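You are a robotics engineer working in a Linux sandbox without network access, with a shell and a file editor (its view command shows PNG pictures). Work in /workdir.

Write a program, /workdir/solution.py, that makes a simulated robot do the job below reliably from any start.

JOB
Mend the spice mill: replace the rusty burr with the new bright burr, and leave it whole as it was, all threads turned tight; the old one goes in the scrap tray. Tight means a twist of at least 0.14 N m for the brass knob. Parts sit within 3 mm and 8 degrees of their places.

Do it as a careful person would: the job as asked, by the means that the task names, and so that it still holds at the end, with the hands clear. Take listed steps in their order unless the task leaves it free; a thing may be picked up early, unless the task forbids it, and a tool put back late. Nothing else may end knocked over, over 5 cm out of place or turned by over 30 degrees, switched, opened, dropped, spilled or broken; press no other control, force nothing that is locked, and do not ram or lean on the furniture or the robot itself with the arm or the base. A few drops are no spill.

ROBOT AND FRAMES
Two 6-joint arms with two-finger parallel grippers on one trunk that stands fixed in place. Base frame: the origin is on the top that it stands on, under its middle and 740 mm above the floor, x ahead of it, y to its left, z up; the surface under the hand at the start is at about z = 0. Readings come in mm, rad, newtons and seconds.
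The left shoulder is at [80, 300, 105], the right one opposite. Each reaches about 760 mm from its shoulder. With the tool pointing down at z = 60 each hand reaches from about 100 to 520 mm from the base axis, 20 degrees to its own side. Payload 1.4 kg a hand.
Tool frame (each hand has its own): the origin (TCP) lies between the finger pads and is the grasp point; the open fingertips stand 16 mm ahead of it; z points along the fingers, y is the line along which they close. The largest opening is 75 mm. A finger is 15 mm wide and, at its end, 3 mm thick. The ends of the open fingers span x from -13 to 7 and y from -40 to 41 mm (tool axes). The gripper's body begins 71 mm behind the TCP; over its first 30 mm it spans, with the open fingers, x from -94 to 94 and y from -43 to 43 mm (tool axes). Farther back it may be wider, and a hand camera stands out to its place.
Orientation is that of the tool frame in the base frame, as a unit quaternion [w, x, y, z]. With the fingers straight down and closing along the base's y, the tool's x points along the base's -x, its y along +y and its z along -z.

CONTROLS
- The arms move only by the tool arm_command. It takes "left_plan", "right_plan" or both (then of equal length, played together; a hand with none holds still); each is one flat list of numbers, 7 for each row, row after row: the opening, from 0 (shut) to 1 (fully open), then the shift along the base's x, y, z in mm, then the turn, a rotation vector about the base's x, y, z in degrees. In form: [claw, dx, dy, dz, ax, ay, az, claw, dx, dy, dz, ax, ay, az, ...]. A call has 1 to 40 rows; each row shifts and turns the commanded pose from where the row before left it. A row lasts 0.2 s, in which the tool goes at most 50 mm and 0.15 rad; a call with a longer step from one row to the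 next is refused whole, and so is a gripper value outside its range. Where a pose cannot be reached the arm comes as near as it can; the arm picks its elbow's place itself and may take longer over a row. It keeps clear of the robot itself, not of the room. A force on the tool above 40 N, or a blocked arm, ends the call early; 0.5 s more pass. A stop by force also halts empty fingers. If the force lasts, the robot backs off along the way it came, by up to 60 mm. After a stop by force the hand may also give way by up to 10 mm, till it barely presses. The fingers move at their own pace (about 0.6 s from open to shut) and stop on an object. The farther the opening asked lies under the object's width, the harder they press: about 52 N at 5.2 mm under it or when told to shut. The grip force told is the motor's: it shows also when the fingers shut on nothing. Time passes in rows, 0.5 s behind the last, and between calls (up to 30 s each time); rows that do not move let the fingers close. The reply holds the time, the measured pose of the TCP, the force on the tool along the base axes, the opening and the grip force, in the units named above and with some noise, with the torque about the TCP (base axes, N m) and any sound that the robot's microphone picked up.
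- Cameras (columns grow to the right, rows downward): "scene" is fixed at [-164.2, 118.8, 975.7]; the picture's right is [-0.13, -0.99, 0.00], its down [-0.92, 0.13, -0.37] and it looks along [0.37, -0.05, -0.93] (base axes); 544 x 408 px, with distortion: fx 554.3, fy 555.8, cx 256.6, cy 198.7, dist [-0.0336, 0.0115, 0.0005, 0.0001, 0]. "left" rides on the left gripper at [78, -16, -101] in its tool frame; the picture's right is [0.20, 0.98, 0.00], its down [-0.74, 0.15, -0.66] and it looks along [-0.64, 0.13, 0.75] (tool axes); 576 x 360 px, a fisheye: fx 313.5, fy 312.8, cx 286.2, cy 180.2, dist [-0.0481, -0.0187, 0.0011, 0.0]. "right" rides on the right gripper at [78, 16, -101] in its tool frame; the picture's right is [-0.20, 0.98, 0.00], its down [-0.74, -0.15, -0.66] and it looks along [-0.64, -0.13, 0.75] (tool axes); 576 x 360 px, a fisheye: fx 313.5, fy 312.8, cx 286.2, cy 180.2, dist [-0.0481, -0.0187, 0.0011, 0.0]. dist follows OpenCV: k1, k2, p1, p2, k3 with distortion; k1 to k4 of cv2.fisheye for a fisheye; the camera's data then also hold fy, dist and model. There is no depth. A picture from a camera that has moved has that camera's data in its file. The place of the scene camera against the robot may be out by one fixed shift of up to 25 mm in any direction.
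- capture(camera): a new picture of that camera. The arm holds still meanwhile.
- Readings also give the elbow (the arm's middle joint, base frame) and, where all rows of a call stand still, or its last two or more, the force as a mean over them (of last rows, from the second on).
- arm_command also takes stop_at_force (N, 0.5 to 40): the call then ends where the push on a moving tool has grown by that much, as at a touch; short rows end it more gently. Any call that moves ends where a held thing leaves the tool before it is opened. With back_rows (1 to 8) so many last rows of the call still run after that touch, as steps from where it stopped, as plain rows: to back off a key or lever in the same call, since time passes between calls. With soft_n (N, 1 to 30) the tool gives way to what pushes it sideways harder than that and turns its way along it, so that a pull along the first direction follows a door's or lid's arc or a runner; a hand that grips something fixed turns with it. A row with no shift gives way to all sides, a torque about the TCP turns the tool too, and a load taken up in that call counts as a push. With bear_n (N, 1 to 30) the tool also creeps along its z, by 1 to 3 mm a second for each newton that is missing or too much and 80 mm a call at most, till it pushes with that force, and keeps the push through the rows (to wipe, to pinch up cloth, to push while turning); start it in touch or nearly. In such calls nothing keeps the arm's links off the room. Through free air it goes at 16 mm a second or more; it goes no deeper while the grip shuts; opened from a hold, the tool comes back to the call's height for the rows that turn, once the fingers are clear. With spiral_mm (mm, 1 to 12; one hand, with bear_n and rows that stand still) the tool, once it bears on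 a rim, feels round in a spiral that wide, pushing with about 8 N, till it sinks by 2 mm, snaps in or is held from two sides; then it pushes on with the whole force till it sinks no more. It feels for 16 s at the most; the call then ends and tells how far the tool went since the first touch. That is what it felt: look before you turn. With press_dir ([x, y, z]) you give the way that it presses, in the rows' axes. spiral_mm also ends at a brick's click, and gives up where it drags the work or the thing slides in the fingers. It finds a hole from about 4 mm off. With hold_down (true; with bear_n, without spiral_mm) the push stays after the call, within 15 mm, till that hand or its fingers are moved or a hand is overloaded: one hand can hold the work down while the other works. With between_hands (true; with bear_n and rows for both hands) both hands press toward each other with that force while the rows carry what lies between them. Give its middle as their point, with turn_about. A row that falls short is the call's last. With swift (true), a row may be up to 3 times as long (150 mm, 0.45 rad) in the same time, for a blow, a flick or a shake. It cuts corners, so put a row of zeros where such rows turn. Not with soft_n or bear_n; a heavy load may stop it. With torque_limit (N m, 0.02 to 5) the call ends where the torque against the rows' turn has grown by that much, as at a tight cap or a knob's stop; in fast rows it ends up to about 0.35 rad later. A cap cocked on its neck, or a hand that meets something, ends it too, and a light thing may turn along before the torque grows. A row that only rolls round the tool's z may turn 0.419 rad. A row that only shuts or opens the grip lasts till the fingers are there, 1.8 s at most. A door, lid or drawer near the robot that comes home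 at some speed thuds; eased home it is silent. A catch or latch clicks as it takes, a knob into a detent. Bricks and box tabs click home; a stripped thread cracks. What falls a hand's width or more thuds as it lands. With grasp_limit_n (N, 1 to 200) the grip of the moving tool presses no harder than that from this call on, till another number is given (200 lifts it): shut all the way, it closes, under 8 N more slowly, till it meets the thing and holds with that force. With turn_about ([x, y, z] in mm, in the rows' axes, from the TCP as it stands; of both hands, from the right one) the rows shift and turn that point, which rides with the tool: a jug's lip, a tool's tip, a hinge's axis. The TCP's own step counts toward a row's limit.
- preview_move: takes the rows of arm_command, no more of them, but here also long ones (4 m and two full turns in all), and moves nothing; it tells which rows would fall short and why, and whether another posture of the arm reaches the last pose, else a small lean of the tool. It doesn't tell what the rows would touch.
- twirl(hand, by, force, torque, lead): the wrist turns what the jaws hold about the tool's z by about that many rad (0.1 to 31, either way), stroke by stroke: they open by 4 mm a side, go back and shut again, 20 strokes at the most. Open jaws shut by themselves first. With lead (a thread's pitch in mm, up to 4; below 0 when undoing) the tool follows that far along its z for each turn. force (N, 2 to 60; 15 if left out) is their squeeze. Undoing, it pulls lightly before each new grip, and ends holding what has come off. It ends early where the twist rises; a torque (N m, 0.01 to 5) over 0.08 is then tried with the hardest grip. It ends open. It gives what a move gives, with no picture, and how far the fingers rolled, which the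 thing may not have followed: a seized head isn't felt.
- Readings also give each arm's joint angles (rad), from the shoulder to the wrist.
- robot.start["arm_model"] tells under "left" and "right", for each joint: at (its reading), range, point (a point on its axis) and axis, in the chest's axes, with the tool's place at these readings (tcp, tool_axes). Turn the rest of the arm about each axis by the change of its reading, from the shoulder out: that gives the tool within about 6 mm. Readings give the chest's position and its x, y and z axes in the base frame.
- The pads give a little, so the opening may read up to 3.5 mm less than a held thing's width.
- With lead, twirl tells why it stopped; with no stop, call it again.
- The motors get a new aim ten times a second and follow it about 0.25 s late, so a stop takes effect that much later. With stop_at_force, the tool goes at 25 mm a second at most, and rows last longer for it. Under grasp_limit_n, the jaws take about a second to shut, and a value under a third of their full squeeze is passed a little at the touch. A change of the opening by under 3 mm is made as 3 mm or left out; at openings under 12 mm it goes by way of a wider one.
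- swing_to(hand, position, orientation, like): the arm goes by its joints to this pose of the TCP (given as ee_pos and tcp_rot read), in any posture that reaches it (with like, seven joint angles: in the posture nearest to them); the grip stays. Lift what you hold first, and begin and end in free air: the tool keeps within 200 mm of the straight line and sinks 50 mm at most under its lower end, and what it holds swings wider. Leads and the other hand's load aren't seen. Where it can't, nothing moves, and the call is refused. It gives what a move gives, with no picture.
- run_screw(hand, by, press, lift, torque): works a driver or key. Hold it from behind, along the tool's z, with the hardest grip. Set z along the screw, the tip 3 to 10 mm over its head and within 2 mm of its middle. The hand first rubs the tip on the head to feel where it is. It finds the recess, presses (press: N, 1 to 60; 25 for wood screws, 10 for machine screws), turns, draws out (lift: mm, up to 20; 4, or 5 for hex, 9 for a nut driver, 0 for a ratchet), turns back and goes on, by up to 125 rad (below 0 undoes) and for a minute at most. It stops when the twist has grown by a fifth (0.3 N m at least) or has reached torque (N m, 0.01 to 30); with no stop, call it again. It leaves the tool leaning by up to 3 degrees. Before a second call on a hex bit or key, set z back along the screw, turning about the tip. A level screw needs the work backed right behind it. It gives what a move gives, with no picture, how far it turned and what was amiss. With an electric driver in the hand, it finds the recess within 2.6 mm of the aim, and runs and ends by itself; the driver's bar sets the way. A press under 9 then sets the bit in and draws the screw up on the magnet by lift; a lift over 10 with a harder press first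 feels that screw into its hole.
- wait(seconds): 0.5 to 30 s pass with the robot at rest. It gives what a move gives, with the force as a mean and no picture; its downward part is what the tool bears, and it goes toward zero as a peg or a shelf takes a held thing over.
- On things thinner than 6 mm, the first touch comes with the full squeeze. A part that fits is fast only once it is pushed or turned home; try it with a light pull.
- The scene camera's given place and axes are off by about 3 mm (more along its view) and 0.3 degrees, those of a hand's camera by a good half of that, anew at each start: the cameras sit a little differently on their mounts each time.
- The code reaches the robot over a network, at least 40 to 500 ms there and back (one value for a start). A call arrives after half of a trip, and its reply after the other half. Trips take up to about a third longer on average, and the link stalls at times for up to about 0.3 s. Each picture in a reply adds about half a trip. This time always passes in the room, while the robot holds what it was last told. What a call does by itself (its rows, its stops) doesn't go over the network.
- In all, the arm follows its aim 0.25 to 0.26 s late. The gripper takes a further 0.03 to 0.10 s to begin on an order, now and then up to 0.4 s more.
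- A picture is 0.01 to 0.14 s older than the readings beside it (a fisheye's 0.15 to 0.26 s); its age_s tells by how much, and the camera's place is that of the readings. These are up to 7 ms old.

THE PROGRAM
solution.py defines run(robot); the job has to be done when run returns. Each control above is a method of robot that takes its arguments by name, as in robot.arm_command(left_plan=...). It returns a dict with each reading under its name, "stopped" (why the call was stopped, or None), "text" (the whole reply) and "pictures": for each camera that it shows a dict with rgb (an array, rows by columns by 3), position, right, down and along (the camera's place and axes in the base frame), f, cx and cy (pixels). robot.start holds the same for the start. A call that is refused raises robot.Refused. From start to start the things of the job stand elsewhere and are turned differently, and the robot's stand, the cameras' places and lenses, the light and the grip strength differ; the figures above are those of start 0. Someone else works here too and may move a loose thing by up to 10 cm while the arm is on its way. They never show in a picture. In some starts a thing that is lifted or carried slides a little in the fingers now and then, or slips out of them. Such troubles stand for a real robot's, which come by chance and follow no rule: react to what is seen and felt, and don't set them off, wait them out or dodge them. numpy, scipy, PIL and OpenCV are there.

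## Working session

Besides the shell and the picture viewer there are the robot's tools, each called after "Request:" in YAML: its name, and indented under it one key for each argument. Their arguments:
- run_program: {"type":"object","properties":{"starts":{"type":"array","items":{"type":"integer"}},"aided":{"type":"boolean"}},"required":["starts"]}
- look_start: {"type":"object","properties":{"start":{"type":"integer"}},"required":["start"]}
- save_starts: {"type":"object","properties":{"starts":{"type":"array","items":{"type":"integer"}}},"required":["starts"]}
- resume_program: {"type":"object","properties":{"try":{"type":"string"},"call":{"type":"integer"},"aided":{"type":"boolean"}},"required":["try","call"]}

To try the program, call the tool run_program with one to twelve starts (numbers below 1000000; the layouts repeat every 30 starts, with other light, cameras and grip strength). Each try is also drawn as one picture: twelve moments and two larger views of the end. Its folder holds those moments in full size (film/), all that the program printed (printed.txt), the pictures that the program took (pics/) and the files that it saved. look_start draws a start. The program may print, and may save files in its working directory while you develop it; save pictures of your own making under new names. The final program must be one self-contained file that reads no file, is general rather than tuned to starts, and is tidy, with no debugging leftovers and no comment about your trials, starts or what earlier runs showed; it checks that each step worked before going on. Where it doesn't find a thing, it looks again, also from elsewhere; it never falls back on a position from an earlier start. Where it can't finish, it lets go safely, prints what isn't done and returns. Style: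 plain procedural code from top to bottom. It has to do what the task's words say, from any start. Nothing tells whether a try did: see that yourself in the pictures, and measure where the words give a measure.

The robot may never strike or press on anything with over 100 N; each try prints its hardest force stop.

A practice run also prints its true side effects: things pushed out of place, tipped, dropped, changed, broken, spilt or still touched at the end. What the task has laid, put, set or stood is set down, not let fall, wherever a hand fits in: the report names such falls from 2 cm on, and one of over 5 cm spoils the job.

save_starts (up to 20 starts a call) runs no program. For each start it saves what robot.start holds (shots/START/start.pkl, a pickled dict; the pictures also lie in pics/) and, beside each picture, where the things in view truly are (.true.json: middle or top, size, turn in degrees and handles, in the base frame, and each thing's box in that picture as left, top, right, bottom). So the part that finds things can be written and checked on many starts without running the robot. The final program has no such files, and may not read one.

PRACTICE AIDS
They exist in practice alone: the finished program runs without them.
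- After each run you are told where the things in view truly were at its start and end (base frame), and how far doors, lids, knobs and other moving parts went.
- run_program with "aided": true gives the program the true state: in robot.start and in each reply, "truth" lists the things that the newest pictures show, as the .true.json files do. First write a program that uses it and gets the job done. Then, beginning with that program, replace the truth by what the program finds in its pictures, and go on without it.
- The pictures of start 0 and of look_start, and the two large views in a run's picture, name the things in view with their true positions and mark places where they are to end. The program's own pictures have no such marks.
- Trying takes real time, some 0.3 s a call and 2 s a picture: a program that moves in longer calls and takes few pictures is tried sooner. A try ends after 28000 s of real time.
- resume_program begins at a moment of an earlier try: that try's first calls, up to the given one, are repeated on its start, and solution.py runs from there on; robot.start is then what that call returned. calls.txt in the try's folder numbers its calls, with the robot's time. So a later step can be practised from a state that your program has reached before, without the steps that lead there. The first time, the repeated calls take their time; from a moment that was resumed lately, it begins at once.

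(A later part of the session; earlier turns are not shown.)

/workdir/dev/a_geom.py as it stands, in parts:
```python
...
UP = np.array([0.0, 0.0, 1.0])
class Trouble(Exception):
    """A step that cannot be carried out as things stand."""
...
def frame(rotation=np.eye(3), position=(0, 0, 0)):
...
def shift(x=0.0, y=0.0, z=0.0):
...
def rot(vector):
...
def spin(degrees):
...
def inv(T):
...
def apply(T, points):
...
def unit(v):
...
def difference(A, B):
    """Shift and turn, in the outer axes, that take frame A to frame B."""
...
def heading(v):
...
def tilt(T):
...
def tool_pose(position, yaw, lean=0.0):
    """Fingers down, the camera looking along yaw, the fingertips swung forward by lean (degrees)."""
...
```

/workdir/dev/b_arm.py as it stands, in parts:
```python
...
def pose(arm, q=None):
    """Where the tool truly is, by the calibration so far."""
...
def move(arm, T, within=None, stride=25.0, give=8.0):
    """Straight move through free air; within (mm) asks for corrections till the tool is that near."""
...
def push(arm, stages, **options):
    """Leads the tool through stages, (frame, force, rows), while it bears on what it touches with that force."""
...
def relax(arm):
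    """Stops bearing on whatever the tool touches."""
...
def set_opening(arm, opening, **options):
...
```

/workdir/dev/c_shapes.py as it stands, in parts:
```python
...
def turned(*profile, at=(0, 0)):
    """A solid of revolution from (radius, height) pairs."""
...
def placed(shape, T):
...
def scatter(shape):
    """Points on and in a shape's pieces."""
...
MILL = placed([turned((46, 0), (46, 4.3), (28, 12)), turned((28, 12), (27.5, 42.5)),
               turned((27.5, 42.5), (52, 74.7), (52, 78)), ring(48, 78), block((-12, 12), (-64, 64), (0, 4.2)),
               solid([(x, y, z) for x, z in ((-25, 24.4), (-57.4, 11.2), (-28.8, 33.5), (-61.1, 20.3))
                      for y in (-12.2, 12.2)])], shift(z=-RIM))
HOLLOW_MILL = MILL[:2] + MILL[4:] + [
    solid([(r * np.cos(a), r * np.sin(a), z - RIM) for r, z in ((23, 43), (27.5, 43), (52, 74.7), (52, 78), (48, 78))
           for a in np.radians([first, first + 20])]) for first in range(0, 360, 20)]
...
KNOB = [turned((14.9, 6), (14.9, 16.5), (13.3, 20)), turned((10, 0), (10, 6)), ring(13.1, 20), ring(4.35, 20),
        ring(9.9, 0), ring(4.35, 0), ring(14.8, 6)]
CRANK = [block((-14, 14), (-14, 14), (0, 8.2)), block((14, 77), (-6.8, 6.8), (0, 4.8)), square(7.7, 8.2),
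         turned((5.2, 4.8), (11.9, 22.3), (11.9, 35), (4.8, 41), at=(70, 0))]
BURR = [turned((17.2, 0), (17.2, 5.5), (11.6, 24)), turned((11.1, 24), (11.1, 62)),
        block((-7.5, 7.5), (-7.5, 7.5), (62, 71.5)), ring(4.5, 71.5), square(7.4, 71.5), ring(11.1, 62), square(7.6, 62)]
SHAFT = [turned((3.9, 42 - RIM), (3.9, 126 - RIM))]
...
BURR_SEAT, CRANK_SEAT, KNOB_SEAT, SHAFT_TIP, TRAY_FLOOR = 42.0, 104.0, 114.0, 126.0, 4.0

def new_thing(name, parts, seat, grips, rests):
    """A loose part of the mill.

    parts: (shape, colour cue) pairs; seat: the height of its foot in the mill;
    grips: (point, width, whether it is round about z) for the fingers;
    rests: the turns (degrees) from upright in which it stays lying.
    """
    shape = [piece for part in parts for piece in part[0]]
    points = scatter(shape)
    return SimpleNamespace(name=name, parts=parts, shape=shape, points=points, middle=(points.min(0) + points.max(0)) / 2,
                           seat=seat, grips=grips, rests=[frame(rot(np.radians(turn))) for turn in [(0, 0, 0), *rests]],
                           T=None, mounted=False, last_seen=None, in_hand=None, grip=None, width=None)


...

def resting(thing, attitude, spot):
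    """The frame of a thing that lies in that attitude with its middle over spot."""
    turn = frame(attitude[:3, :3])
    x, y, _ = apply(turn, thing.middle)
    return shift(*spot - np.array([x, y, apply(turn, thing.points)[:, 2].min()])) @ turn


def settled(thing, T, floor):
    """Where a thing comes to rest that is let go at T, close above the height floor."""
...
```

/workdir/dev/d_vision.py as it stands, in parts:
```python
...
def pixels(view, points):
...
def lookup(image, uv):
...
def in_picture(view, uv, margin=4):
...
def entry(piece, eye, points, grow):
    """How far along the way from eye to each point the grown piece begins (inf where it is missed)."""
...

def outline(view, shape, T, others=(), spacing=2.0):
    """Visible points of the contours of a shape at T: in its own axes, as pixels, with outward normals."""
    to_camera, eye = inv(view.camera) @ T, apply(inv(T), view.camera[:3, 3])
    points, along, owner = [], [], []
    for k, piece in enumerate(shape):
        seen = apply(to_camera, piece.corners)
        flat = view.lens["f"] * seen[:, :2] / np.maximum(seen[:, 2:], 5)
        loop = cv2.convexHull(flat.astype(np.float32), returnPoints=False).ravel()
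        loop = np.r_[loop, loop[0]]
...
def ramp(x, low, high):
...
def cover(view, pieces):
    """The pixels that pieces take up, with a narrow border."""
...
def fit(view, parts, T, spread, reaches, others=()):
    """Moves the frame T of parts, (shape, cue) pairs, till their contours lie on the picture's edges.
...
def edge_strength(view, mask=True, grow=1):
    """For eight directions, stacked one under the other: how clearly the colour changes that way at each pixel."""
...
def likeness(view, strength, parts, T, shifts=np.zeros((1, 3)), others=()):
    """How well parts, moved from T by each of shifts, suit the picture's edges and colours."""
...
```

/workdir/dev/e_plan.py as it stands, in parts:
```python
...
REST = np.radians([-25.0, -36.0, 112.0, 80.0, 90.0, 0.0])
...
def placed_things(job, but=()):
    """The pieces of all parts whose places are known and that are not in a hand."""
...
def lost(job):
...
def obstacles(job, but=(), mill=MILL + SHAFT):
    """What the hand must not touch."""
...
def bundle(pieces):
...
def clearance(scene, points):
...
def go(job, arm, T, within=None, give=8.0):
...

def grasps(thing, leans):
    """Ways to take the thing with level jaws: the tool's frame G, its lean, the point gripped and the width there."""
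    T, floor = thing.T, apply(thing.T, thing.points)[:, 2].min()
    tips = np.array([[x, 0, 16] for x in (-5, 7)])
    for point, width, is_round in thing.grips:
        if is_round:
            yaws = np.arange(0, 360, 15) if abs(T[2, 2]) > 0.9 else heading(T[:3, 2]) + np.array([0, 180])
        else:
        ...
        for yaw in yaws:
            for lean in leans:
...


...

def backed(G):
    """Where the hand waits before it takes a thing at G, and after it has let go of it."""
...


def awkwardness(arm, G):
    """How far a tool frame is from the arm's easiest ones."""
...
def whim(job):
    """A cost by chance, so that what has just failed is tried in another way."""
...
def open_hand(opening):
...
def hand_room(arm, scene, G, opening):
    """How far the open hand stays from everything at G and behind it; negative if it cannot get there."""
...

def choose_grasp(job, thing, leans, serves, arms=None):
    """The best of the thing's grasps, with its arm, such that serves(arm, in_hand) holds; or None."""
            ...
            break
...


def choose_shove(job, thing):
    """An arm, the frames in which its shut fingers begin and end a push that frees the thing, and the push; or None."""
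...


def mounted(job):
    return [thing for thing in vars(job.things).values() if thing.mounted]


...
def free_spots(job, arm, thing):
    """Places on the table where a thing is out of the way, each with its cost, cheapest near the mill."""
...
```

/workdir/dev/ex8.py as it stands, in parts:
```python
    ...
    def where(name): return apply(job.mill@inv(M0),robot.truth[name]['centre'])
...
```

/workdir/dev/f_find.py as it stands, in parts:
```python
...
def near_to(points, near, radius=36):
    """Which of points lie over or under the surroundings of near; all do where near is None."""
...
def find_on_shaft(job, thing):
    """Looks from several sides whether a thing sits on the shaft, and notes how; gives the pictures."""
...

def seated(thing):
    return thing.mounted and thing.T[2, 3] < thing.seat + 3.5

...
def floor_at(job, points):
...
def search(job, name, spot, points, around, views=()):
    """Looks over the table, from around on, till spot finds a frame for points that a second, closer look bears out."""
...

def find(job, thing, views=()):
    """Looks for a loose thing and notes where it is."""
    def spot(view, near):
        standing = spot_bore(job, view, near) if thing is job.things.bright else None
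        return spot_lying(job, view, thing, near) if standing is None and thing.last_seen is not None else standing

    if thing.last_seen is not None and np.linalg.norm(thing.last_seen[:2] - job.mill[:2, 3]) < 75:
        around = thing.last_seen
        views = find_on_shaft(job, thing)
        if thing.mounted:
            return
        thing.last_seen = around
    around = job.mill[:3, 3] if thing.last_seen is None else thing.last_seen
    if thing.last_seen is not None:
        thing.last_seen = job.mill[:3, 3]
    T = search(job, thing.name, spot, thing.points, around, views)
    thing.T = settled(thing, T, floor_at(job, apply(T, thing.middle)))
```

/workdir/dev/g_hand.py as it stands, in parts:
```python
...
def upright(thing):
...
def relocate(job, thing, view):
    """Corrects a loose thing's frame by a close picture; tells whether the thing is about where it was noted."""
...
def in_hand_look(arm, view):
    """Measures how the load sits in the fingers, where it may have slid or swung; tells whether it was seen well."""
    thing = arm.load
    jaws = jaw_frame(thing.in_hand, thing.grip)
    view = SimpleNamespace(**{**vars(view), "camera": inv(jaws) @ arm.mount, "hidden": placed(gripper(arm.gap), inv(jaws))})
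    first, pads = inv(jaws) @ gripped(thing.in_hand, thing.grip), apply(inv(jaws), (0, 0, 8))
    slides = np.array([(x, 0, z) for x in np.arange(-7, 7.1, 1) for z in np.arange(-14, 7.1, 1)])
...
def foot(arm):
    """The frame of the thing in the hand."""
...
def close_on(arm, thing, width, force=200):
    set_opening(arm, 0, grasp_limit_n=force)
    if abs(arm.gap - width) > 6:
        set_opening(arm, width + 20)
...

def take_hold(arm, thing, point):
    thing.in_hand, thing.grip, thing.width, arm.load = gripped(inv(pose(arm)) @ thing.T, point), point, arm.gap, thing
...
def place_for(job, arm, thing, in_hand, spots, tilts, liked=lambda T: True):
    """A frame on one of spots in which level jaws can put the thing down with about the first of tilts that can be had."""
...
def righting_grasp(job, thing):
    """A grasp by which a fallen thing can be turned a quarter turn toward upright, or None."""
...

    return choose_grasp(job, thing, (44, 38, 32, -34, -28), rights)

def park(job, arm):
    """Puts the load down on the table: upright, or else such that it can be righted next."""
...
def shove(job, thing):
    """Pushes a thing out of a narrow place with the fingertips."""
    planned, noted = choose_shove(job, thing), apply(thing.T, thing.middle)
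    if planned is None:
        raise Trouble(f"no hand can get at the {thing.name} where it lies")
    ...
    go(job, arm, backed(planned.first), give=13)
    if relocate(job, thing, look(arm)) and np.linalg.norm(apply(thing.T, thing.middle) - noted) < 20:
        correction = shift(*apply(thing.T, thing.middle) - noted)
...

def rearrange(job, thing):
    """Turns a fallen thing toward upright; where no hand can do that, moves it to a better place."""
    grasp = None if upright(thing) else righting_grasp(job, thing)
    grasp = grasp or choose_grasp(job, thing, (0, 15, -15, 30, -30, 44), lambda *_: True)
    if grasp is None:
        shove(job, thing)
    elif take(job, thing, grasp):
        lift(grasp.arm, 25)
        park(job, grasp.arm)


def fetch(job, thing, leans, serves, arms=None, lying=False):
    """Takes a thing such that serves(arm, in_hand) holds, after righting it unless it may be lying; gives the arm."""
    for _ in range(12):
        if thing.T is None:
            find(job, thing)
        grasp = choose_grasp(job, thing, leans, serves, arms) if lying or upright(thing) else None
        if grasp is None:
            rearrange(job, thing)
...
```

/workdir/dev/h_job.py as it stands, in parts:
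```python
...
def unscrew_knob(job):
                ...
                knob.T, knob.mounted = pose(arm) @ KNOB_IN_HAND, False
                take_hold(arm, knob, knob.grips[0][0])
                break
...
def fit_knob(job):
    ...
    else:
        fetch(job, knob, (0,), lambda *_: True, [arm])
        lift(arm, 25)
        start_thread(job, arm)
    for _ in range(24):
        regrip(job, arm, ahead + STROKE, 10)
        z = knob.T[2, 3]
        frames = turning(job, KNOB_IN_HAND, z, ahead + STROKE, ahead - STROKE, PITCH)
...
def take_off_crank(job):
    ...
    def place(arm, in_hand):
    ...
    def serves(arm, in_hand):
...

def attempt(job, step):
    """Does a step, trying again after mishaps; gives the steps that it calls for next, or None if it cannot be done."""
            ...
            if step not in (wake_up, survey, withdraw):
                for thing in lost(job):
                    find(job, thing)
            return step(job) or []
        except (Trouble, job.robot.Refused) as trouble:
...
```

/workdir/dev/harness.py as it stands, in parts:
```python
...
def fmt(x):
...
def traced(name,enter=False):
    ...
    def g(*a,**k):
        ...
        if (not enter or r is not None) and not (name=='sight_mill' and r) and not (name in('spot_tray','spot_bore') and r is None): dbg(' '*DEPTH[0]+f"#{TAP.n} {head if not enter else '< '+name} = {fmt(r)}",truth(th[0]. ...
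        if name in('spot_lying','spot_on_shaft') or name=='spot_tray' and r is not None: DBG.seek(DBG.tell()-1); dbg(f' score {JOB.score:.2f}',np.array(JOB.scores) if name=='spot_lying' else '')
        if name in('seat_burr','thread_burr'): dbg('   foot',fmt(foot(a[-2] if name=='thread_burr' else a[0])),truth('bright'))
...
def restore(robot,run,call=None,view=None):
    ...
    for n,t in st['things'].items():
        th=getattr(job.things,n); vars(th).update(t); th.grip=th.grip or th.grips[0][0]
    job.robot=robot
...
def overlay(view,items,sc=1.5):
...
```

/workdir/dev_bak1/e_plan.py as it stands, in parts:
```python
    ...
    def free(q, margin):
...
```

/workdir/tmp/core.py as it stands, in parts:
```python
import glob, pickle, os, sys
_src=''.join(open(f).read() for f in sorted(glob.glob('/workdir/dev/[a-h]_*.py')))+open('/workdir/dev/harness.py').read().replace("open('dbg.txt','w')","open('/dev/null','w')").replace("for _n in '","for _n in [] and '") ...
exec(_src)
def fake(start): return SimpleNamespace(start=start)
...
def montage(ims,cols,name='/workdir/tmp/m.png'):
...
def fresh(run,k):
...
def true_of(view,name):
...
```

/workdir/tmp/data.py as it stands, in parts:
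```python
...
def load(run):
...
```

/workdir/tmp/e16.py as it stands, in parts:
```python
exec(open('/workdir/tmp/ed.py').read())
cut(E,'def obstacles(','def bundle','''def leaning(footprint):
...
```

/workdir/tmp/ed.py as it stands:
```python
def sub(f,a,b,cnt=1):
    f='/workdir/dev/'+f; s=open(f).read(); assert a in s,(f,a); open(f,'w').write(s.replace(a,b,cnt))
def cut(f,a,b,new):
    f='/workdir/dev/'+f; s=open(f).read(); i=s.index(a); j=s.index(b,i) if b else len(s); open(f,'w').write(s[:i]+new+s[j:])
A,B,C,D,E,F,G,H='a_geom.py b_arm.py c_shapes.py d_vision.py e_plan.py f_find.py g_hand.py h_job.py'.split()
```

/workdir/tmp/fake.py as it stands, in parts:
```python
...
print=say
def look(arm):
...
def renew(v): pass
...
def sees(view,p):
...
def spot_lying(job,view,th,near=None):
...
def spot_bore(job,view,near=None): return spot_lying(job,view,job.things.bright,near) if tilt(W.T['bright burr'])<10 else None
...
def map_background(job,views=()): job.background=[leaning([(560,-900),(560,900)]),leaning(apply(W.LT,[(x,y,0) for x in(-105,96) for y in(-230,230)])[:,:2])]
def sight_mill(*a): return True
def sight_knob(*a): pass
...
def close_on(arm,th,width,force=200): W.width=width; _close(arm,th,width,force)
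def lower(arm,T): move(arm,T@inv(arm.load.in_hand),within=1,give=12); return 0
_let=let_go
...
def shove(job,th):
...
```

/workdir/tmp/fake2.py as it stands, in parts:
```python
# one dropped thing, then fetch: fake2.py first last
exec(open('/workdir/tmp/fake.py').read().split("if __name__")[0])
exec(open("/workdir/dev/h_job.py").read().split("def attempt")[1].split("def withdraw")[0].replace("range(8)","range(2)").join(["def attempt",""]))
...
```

```bash
cd /workdir; cat > tmp/e17.py <<'EOF'
exec(open('/workdir/tmp/ed.py').read())
cut(C,'def new_thing(','def resting(','''def grip(point, width, is_round=True, across=False):
    """A place for the fingers: they close along its frame's y, or anyhow about its z where it is round."""
    return SimpleNamespace(T=frame(rot([np.pi / 2 * across, 0, 0]), point), width=width, is_round=is_round)


def new_thing(name, parts, seat, grips, spare_grips, rests):
    """A loose part of the mill.

    parts: (shape, colour cue) pairs; seat: the height of its foot in the mill;
    spare_grips: those that only serve to get it out of a narrow place;
    rests: the turns (degrees) from upright in which it stays lying.
    """
    shape = [piece for part in parts for piece in part[0]]
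    points = scatter(shape)
    return SimpleNamespace(name=name, parts=parts, shape=shape, points=points, middle=(points.min(0) + points.max(0)) / 2,
                           seat=seat, grips=grips, spare_grips=spare_grips,
                           rests=[frame(rot(np.radians(turn))) for turn in [(0, 0, 0), *rests]],
                           T=None, mounted=False, last_seen=None, in_hand=None, grip=None, width=None)


def new_things():
    burr = BURR_SEAT, [grip((0, 0, 48), 22), grip((0, 0, 57), 22)], [grip((0, 0, 5), 34), grip((0, 0, 34), 22)], [(0, 96.5, 0)]
    return SimpleNamespace(
        knob=new_thing("knob", [(KNOB, "brass")], KNOB_SEAT, [grip((0, 0, 12), 30)], [grip((0, 0, 10), 20, False, True)],
                       [(0, 90, 0), (0, 180, 0)]),
        crank=new_thing("crank", [(CRANK[:3], "black"), (CRANK[3:], "wood")], CRANK_SEAT,
                        [grip((0, 0, 4), 28, False), grip((70, 0, 29), 24)],
                        [grip((0, 0, 4), 8, False, True), grip((36, 0, 2.4), 14, False)],
                        [(92, 0, 0), (-92, 0, 0), (0, -157.5, 0)]),
        rusty=new_thing("rusty burr", [(BURR, "rust")], *burr),
        bright=new_thing("bright burr", [(BURR, None)], *burr))


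''')
cut(E,'def grasps(','def backed(','''def grasps(thing, grips, leans):
    """Ways to take the thing with level jaws: the tool's frame G, its lean and the grip."""
    floor, tips = apply(thing.T, thing.points)[:, 2].min(), np.array([[x, 0, 16] for x in (-5, 7)])
    for grip in grips:
        T = thing.T @ grip.T
        if grip.is_round:
            yaws = np.arange(0, 360, 15) if abs(T[2, 2]) > 0.9 else heading(T[:3, 2]) + np.array([0, 180])
        else:
            yaws = heading(T[:3, 1]) + np.array([90, -90]) if abs(T[2, 1]) < 0.45 else []
        for yaw, lean in product(yaws, leans):
            G = tool_pose(T[:3, 3], yaw, lean)
            G = G @ shift(z=min(0, (floor + 0.5 - apply(G, tips)[:, 2].min()) / G[2, 2]))
            yield SimpleNamespace(G=G, lean=lean, grip=grip)
            if in_mill(thing):
                yield SimpleNamespace(G=G @ shift(z=-8), lean=lean, grip=grip)


def jaw_frame(in_hand, grip):
    """A frame, in the tool's axes, midway between the jaws at the grip: z is the grip's, y the jaws' line."""
    T = in_hand @ grip.T
    z = unit(T[:3, 2] * (1, 0, 1))
    return frame(np.c_[np.cross((0, 1, 0), z), (0, 1, 0), z], T[:3, 3] * (1, 0, 1))


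def gripped(in_hand, grip):
    """A thing's frame in the hand once the jaws have squared it and drawn it to their middle."""
    jaws = jaw_frame(in_hand, grip)
    return jaws @ spin(heading((inv(jaws) @ in_hand @ grip.T)[:3, 0])) @ inv(grip.T)


''')
cut(E,'def choose_grasp(','def choose_shove','''def choose_grasp(job, thing, grips, leans, serves, arms=None):
    """The best of the thing's grasps, with its arm, such that serves(arm, in_hand) holds; or None."""
    scene = obstacles(job, [thing] + mounted(job) * thing.mounted, [] if thing.mounted else HOLLOW_MILL + SHAFT)
    itself, best = bundle(placed(thing.shape, thing.T)), None
    options = [(awkwardness(arm, grasp.G) + abs(grasp.lean - leans[0]) / 25 + 0.02 * grasp.G[2, 3] + whim(job), arm, grasp)
               for arm in arms or job.arms for grasp in grasps(thing, grips, leans)]
    for cost, arm, grasp in sorted(options, key=lambda option: option[0]):
        if best and cost > best.cost:
            break
        opening = opening_for(thing, grasp.grip)
        room = hand_room(arm, scene, grasp.G, opening)
        cost += max(0, 22 - room) / 4
        if room > 0.5 and (best is None or cost < best.cost) and clearance(itself, apply(grasp.G, open_hand(opening))) > 1 \\
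                and serves(arm, gripped(inv(grasp.G) @ thing.T, grasp.grip)):
            best = SimpleNamespace(**vars(grasp), cost=cost, arm=arm)
    return best


def opening_for(thing, grip):
    return grip.width + (11 if in_mill(thing) else 20)


''')
sub(E,'''def mounted(job):''','''def in_mill(thing):
    """Whether a thing has fallen into the hopper or onto the mill."""
    return thing.T is not None and not thing.mounted and apply(thing.T, thing.middle)[2] > 48


def mounted(job):''')
cut(G,'def take_hold(','def lower(','''def take_hold(arm, thing, grip):
    thing.in_hand, thing.grip, thing.width, arm.load = gripped(inv(pose(arm)) @ thing.T, grip), grip, arm.gap, thing


def confirm(job, thing, view):
    """Brings a thing's place against the hand up to date by a close picture; tells whether it still lies as noted."""
    noted = thing.T
    if near_to(noted[:3, 3], job.mill[:3, 3], 130):
        sight_mill(job, view)
    if thing.mounted or in_mill(thing) or np.mean(visible(view, apply(noted, thing.points), placed(MILL, job.mill))) < 0.3:
        return True
    return relocate(job, thing, view) and abs(tilt(thing.T) - tilt(noted)) < 20


def take(job, thing, planned):
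    """Goes to a thing, looks at it once more and grips it; tells whether it still lay as noted."""
    def change(grasp):
        return np.linalg.norm(difference(planned.G, grasp.G) * (1, 1, 1, 50, 50, 50))

    arm = planned.arm
    set_opening(arm, opening_for(thing, planned.grip))
    go(job, arm, backed(planned.G), give=13)
    if not confirm(job, thing, look(arm)):
        return False
    grasp = min(grasps(thing, [planned.grip], [planned.lean]), key=change, default=None)
    if grasp is None or change(grasp) > 15:
        return False
    move(arm, grasp.G @ shift(z=-24), within=1.2)
    push(arm, [(grasp.G, 0 * UP, 6)])
    relax(arm)
    close_on(arm, thing, grasp.grip.width)
    take_hold(arm, thing, grasp.grip)
    return True


def lift(arm, rise, outward=np.zeros(3)):
    """Draws the load up."""
    start = pose(arm)
    for pull in (0.5, 4, 8):
        push(arm, [(shift(*rise * (UP + outward)) @ start, pull * UP, int(rise / 7) + 2)])
        if pose(arm)[2, 3] > start[2, 3] + rise - 7:
            arm.load.mounted = False
            return
    raise Trouble(f"the {arm.load.name} does not come up")


''')
sub(G,"    if abs(arm.gap - width) > 6:","    if abs(arm.gap - width) > min(6, 0.7 * width):")
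sub(G,"return choose_grasp(job, thing, (44, 38, 32, -34, -28), rights)","return choose_grasp(job, thing, thing.grips, (44, 38, 32, -34, -28), rights)")
sub(G,'''    thing = arm.load
    T = place_for(job, arm, thing, thing.in_hand, free_spots(job, arm, thing), map(tilt, [*thing.rests, foot(arm)]), handy)
    if T is None:
''','''    thing, held = arm.load, foot(arm)
    spots = free_spots(job, arm, thing)
    T = place_for(job, arm, thing, thing.in_hand, spots, map(tilt, thing.rests), handy)
    thing.T = held
    for lean in (0, 20, -20, 40):
        if T is None:
            T = next(places(job, arm, thing, thing.in_hand, spots, tool_pose((0, 0, 0), 0, lean) @ thing.in_hand), None)
    if T is None:
''')
sub(G,'''    planned, noted = choose_shove(job, thing), apply(thing.T, thing.middle)
''','''    planned, noted = choose_shove(job, thing), apply(thing.T, thing.middle)
''')
sub(G,"if relocate(job, thing, look(arm)) and np.linalg.norm(apply(thing.T, thing.middle) - noted) < 20:","if confirm(job, thing, look(arm)) and np.linalg.norm(apply(thing.T, thing.middle) - noted) < 20:")
cut(G,'def rearrange(','def fetch(','''def rearrange(job, thing):
    """Turns a fallen thing toward upright; where no hand can do that, moves it to a better place."""
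    leans, crank = (0, 15, -15, 30, -30, 44), job.things.crank
    grasp = None if upright(thing) or in_mill(thing) else righting_grasp(job, thing)
    for grips in (thing.grips, thing.spare_grips):
        grasp = grasp or choose_grasp(job, thing, grips, leans, lambda *_: True)
    if grasp is None and crank.mounted and near_to(thing.T[:3, 3], job.mill[:3, 3], 130):
        take_off_crank(job)
    elif grasp is None:
        shove(job, thing)
    elif take(job, thing, grasp):
        threaded = near_to(thing.T[:3, 3], job.mill[:3, 3], 10) and tilt(thing.T) < 60
        outward = unit((apply(thing.T, thing.middle) - job.mill[:3, 3]) * (1, 1, 0))
        lift(grasp.arm, 40 if in_mill(thing) else 25, 0.45 * outward * (in_mill(thing) and not threaded))
        park(job, grasp.arm)


''')
sub(G,"choose_grasp(job, thing, leans, serves, arms) if lying or upright(thing) else None","choose_grasp(job, thing, thing.grips, leans, serves, arms) if (lying or upright(thing)) and not in_mill(thing) else None")
sub(H,"take_hold(arm, knob, knob.grips[0][0])","take_hold(arm, knob, knob.grips[0])")
sub(H,'''        fetch(job, knob, (0,), lambda *_: True, [arm])
        lift(arm, 25)
''','''        fetch(job, knob, (0,), lambda *_: True, [arm])
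        lift(arm, 25)
        if not seated(job.things.crank):
            park(job, arm)
            return [fit_crank, fit_knob]
''')
sub(H,'''                for thing in lost(job):
                    find(job, thing)
''','''                gather(job)
''')
sub(H,'''def attempt(job, step):''','''def gather(job):
    """Finds the parts that have been lost, and takes out what has fallen into the mill."""
    for _ in range(8):
        for thing in lost(job):
            find(job, thing)
        fallen = [thing for thing in vars(job.things).values() if in_mill(thing)]
        if not fallen:
            return
        rearrange(job, max(fallen, key=lambda thing: thing.T[2, 3]))
    raise Trouble(f"the {fallen[0].name} cannot be taken out of the mill")


def attempt(job, step):''')
sub(D,'''def outline(view''','''def visible(view, points, pieces):
    """Which of points the picture shows, past the fingers and pieces."""
    uv = pixels(view, points)
    shown = in_picture(view, uv) & (lookup(view.free.astype(np.float32), uv[:, None])[:, 0] > 0.5)
    for piece in pieces:
        if not piece.mark:
            shown[shown] = entry(piece, view.camera[:3, 3], points[shown], 0.0) > 1
    return shown


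def outline(view''')
sub(F,'''def seated(thing):''','''def evidence(job, view, cue, points, known):
    """What a picture says about something of that colour at each of points: from -3 (no) over 0 (hidden) to 1 (yes)."""
    if cue is None:
        hopper = cover(view, placed([turned((42, -3), (42, -2))], job.mill))
        throat = cover(view, placed([turned((22, -40), (22, -30))] + SHAFT, job.mill))
        says = np.where(hopper & ~throat, 1 - 4 * ramp(view.cues["red"], 0.15, 0.5), 0)
    else:
        says = 4 * ramp(cv2.dilate(view.cues[cue], np.ones((3, 3))), 0.1, 0.5) - 3
    return lookup(says.astype(np.float32), pixels(view, points)[:, None])[:, 0] * visible(view, points, known)


def spot_in_mill(job, thing, views):
    """The frame of a thing that lies anyhow in or on the mill, such that it fills what the views show of it; or None."""
    known, step, size = placed(HOLLOW_MILL + SHAFT, job.mill) + placed_things(job, [thing]), 3.0, np.array([61, 61, 54])
    corner = job.mill[:3, 3] * (1, 1, 0) - (90, 90, 0)
    cells = corner + step * np.indices(size).reshape(3, -1).T
    taken = np.any([np.max(cells @ piece.planes[:, :3].T + piece.planes[:, 3], axis=1) < -1 for piece in known if not piece.mark], axis=0)
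    fields = [np.where(taken, -3, np.mean([evidence(job, view, cue, cells, known) for view in views], axis=0)) for _, cue in thing.parts]
    cores = [np.vstack([0.85 * p + 0.15 * p.mean(0) for p in (scatter([piece]) for piece in shape if not piece.mark)])
             for shape, _ in thing.parts]
    cores = [job.random.permutation(core)[:120 // len(cores)] for core in cores]
    seeds = cells[(fields[-1] > 0.6) & (cells[:, 2] > 30)]

    def suits(turns, places):
        total = 0
        for field, core in zip(fields, cores):
            index = np.round((core @ turns.as_matrix().transpose(0, 2, 1) + (places - corner)[:, None]) / step).astype(int)
            total = total + field[np.ravel_multi_index(np.moveaxis(index, 2, 0), size, mode="clip")].mean(1)
        return total / len(cores)

    found, strengths = [], [edge_strength(view, grow=2) for view in views]
    for _ in range(6 if len(seeds) > 20 else 0):
        turns = Rotation.random(4000, job.random)
        places = job.random.choice(seeds, 4000) - turns.apply(job.random.choice(cores[-1], 4000))
        for spread in np.geomspace(1, 0.08, 14):
            best = np.argsort(-suits(turns, places))[np.arange(2000) // 20]
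            jolts = spread * job.random.normal(size=(2000, 6)) * job.random.random((2000, 1))
            wobble, pivots = Rotation.from_rotvec(0.6 * jolts[:, 3:]), turns[best].apply(cores[-1].mean(0))
            turns, places = wobble * turns[best], places[best] + pivots - wobble.apply(pivots) + 7 * jolts[:, :3]
        best = np.argmax(suits(turns, places))
        T = frame(turns[best].as_matrix(), places[best])
        for view in views * 2:
            T = fit(view, thing.parts, T, (0.7, 0.7, 0.7, 2, 2, 2), (2, 2), known).T
        edges = np.mean([likeness(view, strength, [(thing.shape, None)], T, others=known + view.hidden)[0]
                         for view, strength in zip(views, strengths)])
        found.append((suits(Rotation.from_matrix(T[None, :3, :3]), T[None, :3, 3])[0], edges, T))
    job.scores = [round(one[0], 2) for one in found] + [round(one[1], 2) for one in found]
    fill, edges, T = max(found, key=lambda one: one[0] + 2 * one[1], default=(0, 0, None))
    job.score = edges
    return T if fill > 0.15 and edges > 0.4 else None


def seated(thing):''')
cut(F,'def find(job',None,'''def find(job, thing, views=()):
    """Looks for a loose thing, first on the mill if it was lost there, and notes where it is."""
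    def spot(view, near):
        if near is not None and near_to(near, job.mill[:3, 3], 130):
            sight_mill(job, view)
        standing = spot_bore(job, view, near) if thing is job.things.bright else None
        return spot_lying(job, view, thing, near) if standing is None and thing.last_seen is not None else standing

    around = job.mill[:3, 3] if thing.last_seen is None else thing.last_seen
    if thing.last_seen is not None:
        thing.last_seen = job.mill[:3, 3]
        if near_to(around, job.mill[:3, 3], 85):
            views = find_on_shaft(job, thing)
            thing.T = thing.T if thing.mounted else spot_in_mill(job, thing, views)
            if thing.mounted or in_mill(thing):
                return
    thing.T = None
    T = search(job, thing.name, spot, thing.points, around, views)
    thing.T = settled(thing, T, floor_at(job, apply(T, thing.middle)))


''')
sub('harness.py',"th.grip=th.grip or th.grips[0][0]","th.grip=th.grip if hasattr(th.grip,'T') else th.grips[0]")
sub('harness.py',"if name in('spot_lying','spot_on_shaft') or","if name in('spot_lying','spot_on_shaft','spot_in_mill') or")
sub('harness.py',"if name=='spot_lying' else","if name in('spot_lying','spot_in_mill') else")
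s=open('/workdir/tmp/fake.py').read()
s=s.replace("def sight_mill(*a)","def visible(view,pts,pcs): return [sees(view,pts.mean(0))]\ndef sight_mill(*a)")
open('/workdir/tmp/fake.py','w').write(s)
EOF
python3 tmp/e17.py; cat > tmp/c11.py <<'EOF'
# c11.py run thing v0 v1 : spot_in_mill offline
exec(open('/workdir/tmp/core.py').read())
import time
def trial(run,name,ks,sc=1.3):
    job,_=fresh(run,ks[-1]); th=getattr(job.things,name); V=[]
    for k in ks:
        _,view=fresh(run,k); view.arm=job.arms[view.arm.side=='right']; renew(view); sight_mill(job,view); V.append(view)
    th.T=None; t0=time.time(); T=spot_in_mill(job,th,V); tt=true_of(V[-1],th.name.split()[-1] if name in('knob','crank') else name)
    print(run,name,None if T is None else (apply(T,th.middle).round(),round(tilt(T))),'true',tt and (tt['centre'],tt['tilt']),'mill',job.mill[:2,3].round(),np.array(job.scores),round(time.time()-t0))
    ims=[]
    for v in V:
        im=overlay(v,[] if T is None else [(th.shape,T)],sc); u=(pixels(v,job.mill[:3,3])*sc).astype(int); im=cv2.copyMakeBorder(im,150,150,150,150,0); ims.append(im[u[1]:u[1]+300,u[0]:u[0]+300])
    return job,th,T,ims
if __name__=='__main__':
    job,th,T,ims=trial(sys.argv[1],sys.argv[2],range(int(sys.argv[3]),int(sys.argv[4])+1)); montage(ims,4)
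    th.T=T; job.unknown=[]
    for a in job.arms: a.q=REST
    print(fmt(choose_grasp(job,th,th.grips,(0,15,-15,30,-30,44),lambda *_:True)))
EOF
python3 tmp/c11.py 028_start11 knob 16 19
```

```text
028_start11 knob (array([224.,  54.,  80.]), 61) true ([228.0, 55.0, 73.0], 14) mill [231.  26.] [0.7  0.69 0.58 0.49 0.59 0.6  0.52 0.59 0.54 0.54 0.53 0.64] 5
None
```

View /workdir/tmp/m.png

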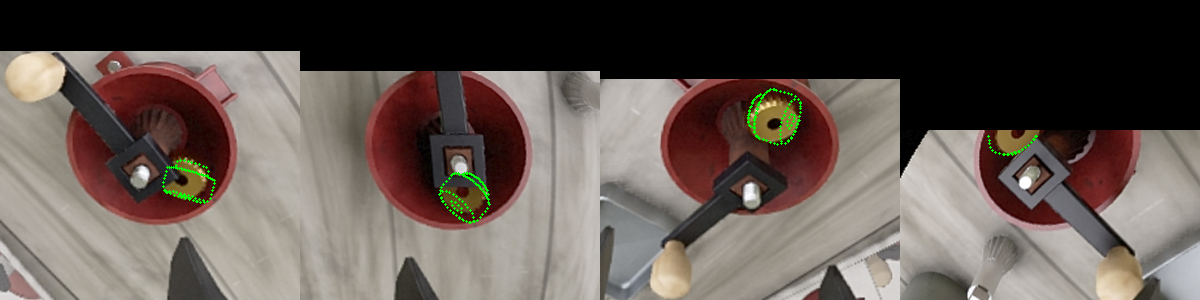

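```bash
cd /workdir && wc -l dev/*.py | tail -40 && cat mk.sh && cat dev/a_geom.py dev/b_arm.py
```

```text
    81 dev/a_geom.py
   227 dev/b_arm.py
   135 dev/c_shapes.py
   266 dev/d_vision.py
   286 dev/e_plan.py
    17 dev/ex1.py
    24 dev/ex10.py
    22 dev/ex11.py
    16 dev/ex12.py
    26 dev/ex13.py
    37 dev/ex14.py
    23 dev/ex15.py
     9 dev/ex16.py
    25 dev/ex2.py
    16 dev/ex3.py
    23 dev/ex4.py
    21 dev/ex5.py
    15 dev/ex6.py
    26 dev/ex7.py
    60 dev/ex8.py
    24 dev/ex9.py
   455 dev/f_find.py
   229 dev/g_hand.py
   426 dev/h_job.py
    98 dev/harness.py
    35 dev/lib0.py
    79 dev/vis0.py
  2701 total
#!/bin/sh
cat dev/[a-h]_*.py dev/harness.py $1 > solution.py
from bisect import insort
from functools import lru_cache
from itertools import islice, product
from types import SimpleNamespace

import cv2
import numpy as np
from scipy.optimize import least_squares
from scipy.spatial import ConvexHull, KDTree
from scipy.spatial.transform import Rotation

UP = np.array([0.0, 0.0, 1.0])


class Trouble(Exception):
    """A step that cannot be carried out as things stand."""


# ---------------------------------------------------------------- frames (mm, rad)

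def frame(rotation=np.eye(3), position=(0, 0, 0)):
    T = np.eye(4)
    T[:3, :3], T[:3, 3] = rotation, position
    return T


def shift(x=0.0, y=0.0, z=0.0):
    return frame(position=(x, y, z))


def rot(vector):
    return cv2.Rodrigues(np.asarray(vector, float))[0]


def rotvec(rotation):
    return Rotation.from_matrix(rotation).as_rotvec()


def spin(degrees):
    return frame(rot(UP * np.radians(degrees)))


def inv(T):
    return frame(T[:3, :3].T, -T[:3, :3].T @ T[:3, 3])


def apply(T, points):
    return np.asarray(points, float) @ T[:3, :3].T + T[:3, 3]


def unit(v):
    return v / (np.linalg.norm(v, axis=-1, keepdims=True) + 1e-12)


def difference(A, B):
    """Shift and turn, in the outer axes, that take frame A to frame B."""
    return np.r_[B[:3, 3] - A[:3, 3], rotvec(B[:3, :3] @ A[:3, :3].T)]


def displaced(T, d):
    return frame(rot(d[3:]) @ T[:3, :3], T[:3, 3] + d[:3])


def heading(v):
    return np.degrees(np.arctan2(v[1], v[0]))


def tilt(T):
    return np.degrees(np.arccos(np.clip(T[2, 2], -1, 1)))


def wrap(degrees, period=360.0):
    return (degrees + period / 2) % period - period / 2


def tool_pose(position, yaw, lean=0.0):
    """Fingers down, the camera looking along yaw, the fingertips swung forward by lean (degrees)."""
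    R = Rotation.from_euler("ZY", [yaw, -lean], degrees=True).as_matrix()
    return frame(R @ np.diag([-1.0, 1.0, -1.0]), position)


# ---------------------------------------------------------------- the arms

MOVING = [0, 1, 3, 4, 5, 6]
DEAD_BAND = np.radians([[-0.35, -1.0, -1.15, -0.75, -0.75, -0.9], [0.4, 0.6, 0.65, 0.75, 0.75, 0.9]])
STIFFNESS = np.array([80.0, 80.0, 80.0, 10.0, 10.0, 7.0])
FULL_GAP = 75.0
CAMERA_MOUNT = {"left": frame(rot([-0.5994, -0.4881, 1.3039]), (77.8, -16.1, -101.2)),
                "right": frame(rot([-0.5152, -0.6325, 1.6899]), (77.5, 15.9, -100.4))}


def new_arm(robot, side):
    model = robot.start["arm_model"][side]
    chest = np.array(robot.start["chest position"])
    arm = SimpleNamespace(
        robot=robot, side=side,
        at=np.array(model["at"])[MOVING], limits=np.array(model["range"])[MOVING],
        points=np.array(model["point"])[MOVING] + chest, axes=unit(np.array(model["axis"])[MOVING]),
        tool=frame(Rotation.from_matrix(np.array(model["tool_axes"]).T).as_matrix(), model["tcp"] + chest),
        offsets=np.zeros(6), sag=np.zeros(6), opening=FULL_GAP,
        mount=CAMERA_MOUNT[side], trim=np.zeros(3), load=None, resting=False)
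    take_reading(arm, robot.start)
    arm.aim = forward(arm, arm.q)[0]
    return arm


def forward(arm, q):
    """The tool's frame and the Jacobian at joint angles q."""
    T = np.eye(4)
    axes, points = [], []
    for axis, point, angle in zip(arm.axes, arm.points, q - arm.at):
        axes.append(T[:3, :3] @ axis)
        points.append(apply(T, point))
        R = rot(axis * angle)
        T = T @ frame(R, point - R @ point)
    T = T @ arm.tool
    return T, np.vstack([np.cross(axes, T[:3, 3] - np.array(points)).T, np.array(axes).T])


def inverse(arm, T, q, low=-np.inf, high=np.inf):
    """Joint angles from q on that give the frame T, and by how much (mm, degrees) they miss it.

    Where a joint meets its limit, the tool's place is kept and its orientation gives way.
    """
    scale = np.array([1, 1, 1, 25, 25, 25])
    for _ in range(40):
        now, J = forward(arm, q)
        error = difference(now, T)
        J = J * scale[:, None]
        for _ in range(2):
            step = np.linalg.solve(J.T @ J + 4 * np.eye(6), J.T @ (error * scale))
            J[:, ((q <= low) & (step < 0)) | ((q >= high) & (step > 0))] = 0
        if np.abs(step).max() < 1e-4:
            break
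        q = np.clip(q + step * min(1.0, 0.4 / np.abs(step).max()), low, high)
    return q, np.linalg.norm(error[:3]), np.degrees(np.linalg.norm(error[3:]))


def take_reading(arm, reply):
    w, x, y, z = reply[arm.side + "_tcp_rot"]
    read = frame(Rotation.from_quat([x, y, z, w]).as_matrix(), reply[arm.side + "_ee_pos"])
    arm.q = inverse(arm, read, np.array(reply[arm.side + "_joint angles"])[MOVING])[0]
    arm.gap = reply[arm.side + "_finger_gap"]
    arm.twist = reply[arm.side + "_wrist_torque"][2]
    arm.reply = reply


def pose(arm, q=None):
    """Where the tool truly is, by the calibration so far."""
    return shift(*arm.trim) @ forward(arm, (arm.q if q is None else q) + arm.offsets)[0]


def facing(arm, point):
    return heading(point[:2] - arm.points[0][:2])


def distance(arm, point):
    return np.linalg.norm(point[:2] - arm.points[0][:2])


def joints_for(arm, T, near=None, give=0.5):
    """Motor angles that truly put the tool at T, leaning by at most give degrees, or None."""
    if near is None:
        near = np.array([np.radians(facing(arm, T[:3, 3])) * arm.axes[0][2], 0.0, 1.8, 1.2, 1.57, 0.0])
    low, high = (arm.limits + (0.035, -0.035)).T + arm.offsets
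    q, off, lean = inverse(arm, shift(*-arm.trim) @ T, near + arm.offsets, low, high)
    return q - arm.offsets if off < 3 and lean < give else None


def deflection(arm):
    """How far each joint's aim lies ahead of it: the part that friction takes up, and the part that presses."""
    ahead = inverse(arm, arm.aim, arm.q)[0] - arm.q - arm.sag
    slack = np.clip(ahead, *DEAD_BAND)
    return slack, ahead - slack


def rows_to(arm, aims):
    """Rows that take the commanded pose through the joint angles aims."""
    rows, last = [], arm.aim
    for q in aims:
        wanted = forward(arm, np.clip(q + arm.sag, arm.limits[:, 0] + 0.008, arm.limits[:, 1] - 0.008))[0]
        step, last = difference(last, wanted), wanted
        parts = int(max(np.linalg.norm(step[:3]) / 48, np.linalg.norm(step[3:]) / 0.145)) + 1
        rows += [[arm.opening / FULL_GAP, *step[:3] / parts, *np.degrees(step[3:]) / parts]] * parts
    return rows


def leading(arm, path):
    """The aims that draw the joints along path: each leads its joint by the dead band."""
    aims, slack = [], deflection(arm)[0]
    for last, q in zip([arm.q, *path], path):
        slack = np.clip(slack + 10 * (q - last), *DEAD_BAND)
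        aims.append(q + slack)
    return np.array(aims)


def send(arm, rows, **options):
    """Plays rows; tells whether they were cut short. A load that has left the fingers is given up."""
    for first in range(0, len(rows), 40):
        part = np.array(rows[first:first + 40], float)
        take_reading(arm, arm.robot.arm_command(**{arm.side + "_plan": part.ravel().tolist()}, **options))
        stopped, load = bool(arm.reply["stopped"]) or "out of reach" in arm.reply["text"], arm.load
        for row in part:
            arm.aim = displaced(arm.aim, np.r_[row[1:4], np.radians(row[4:])])
        if stopped:
            arm.aim = forward(arm, arm.q)[0]
        if load and (arm.gap < load.width - 8 or "left the tool" in arm.reply["text"]):
            load.T, load.last_seen, load.mounted, arm.load = None, pose(arm)[:3, 3], False, None
            raise Trouble(f"the {load.name} slipped out of the fingers")
        if stopped:
            return True
    return False


def still(arm, count=1):
    return [[arm.opening / FULL_GAP, 0, 0, 0, 0, 0, 0]] * count


def glide(arm, aims):
    """Moves through free air, and learns from where the joints come to rest how much they sag."""
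    if send(arm, rows_to(arm, aims) + still(arm)):
        raise Trouble(f"the {arm.side} arm was stopped on its way")
    arm.sag = np.clip(arm.sag + deflection(arm)[1], -0.04, 0.04)


def follow(arm, path):
    glide(arm, leading(arm, within_reach(arm, path)))


def trace(arm, frames, start=None, give=8.0):
    """Joint path through frames, or None if it leaves the arm's reach."""
    path = [arm.q if start is None else start]
    for T in frames:
        path.append(joints_for(arm, T, path[-1], give))
        if path[-1] is None:
            return None
    return path[1:]


def between(A, B, stride=25.0):
    """Frames on the straight way from A to B."""
    d = difference(A, B)
    count = int(max(np.linalg.norm(d[:3]) / stride, np.linalg.norm(d[3:]) / min(0.1, stride / 200))) + 1
    return [displaced(A, d * k / count) for k in range(1, count + 1)]


def within_reach(arm, path):
    if path is None:
        raise Trouble(f"a place is out of the {arm.side} arm's reach")
    return path


def nudge(arm, q):
    """A small, slow correction toward the joint angles q."""
    (slack, strain), way, middle = deflection(arm), q - arm.q, DEAD_BAND.mean(0)
    edge = np.where(way > 0, DEAD_BAND[1], DEAD_BAND[0])
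    first = arm.q + slack + strain
    last = arm.q + np.where(np.abs(way) > 0.002, 0.9 * way + 0.95 * edge, middle + 0.6 * (slack - middle))
    glide(arm, [first + (last - first) * part for part in (0.44, 0.75, 0.94, 1.0)])


def move(arm, T, within=None, stride=25.0, give=8.0):
    """Straight move through free air; within (mm) asks for corrections till the tool is that near."""
    before, stalls = np.inf, 0
    for attempt in range(7):
        path = within_reach(arm, trace(arm, between(pose(arm), T, stride), give=give))
        error = difference(pose(arm), pose(arm, path[-1]))
        size = max(np.linalg.norm(error[:3]), 80 * np.linalg.norm(error[3:]))
        stalls += size > max(2.0, 0.8 * before)
        if (attempt and within is None) or (within and size < within + 0.1 * attempt) or stalls > 1:
            return
        if size < 8:
            nudge(arm, path[-1])
        else:
            follow(arm, path)
        before = size


def push(arm, stages, **options):
    """Leads the tool through stages, (frame, force, rows), while it bears on what it touches with that force."""
    frames, forces, before, last = [], [], pose(arm), np.zeros(3)
    for T, force, count in stages:
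        for part in np.arange(1, count + 1) / count:
            frames.append(displaced(before, difference(before, T) * part))
            forces.append(last + (force - last) * part)
        before, last = T, force
    path = within_reach(arm, trace(arm, frames))
    fading = np.maximum(1 - np.arange(1, len(path) + 1) / stages[0][2], 0)
    leads = np.array([forward(arm, q)[1][:3].T @ force / 1000 / STIFFNESS for q, force in zip(path, forces)])
    aims = leading(arm, path) + leads + fading[:, None] * deflection(arm)[1]
    return send(arm, rows_to(arm, aims) + still(arm), **options)


def bearing(arm):
    """How far below the tool its aim lies, friction apart."""
    return pose(arm)[2, 3] - pose(arm, arm.q + deflection(arm)[1])[2, 3]


def relax(arm):
    """Stops bearing on whatever the tool touches."""
    send(arm, rows_to(arm, [arm.q + 0.5 * (deflection(arm)[0] + DEAD_BAND.mean(0))]) + still(arm, 2))


def set_opening(arm, opening, **options):
    arm.opening = opening
    send(arm, still(arm, 3), **options)
```

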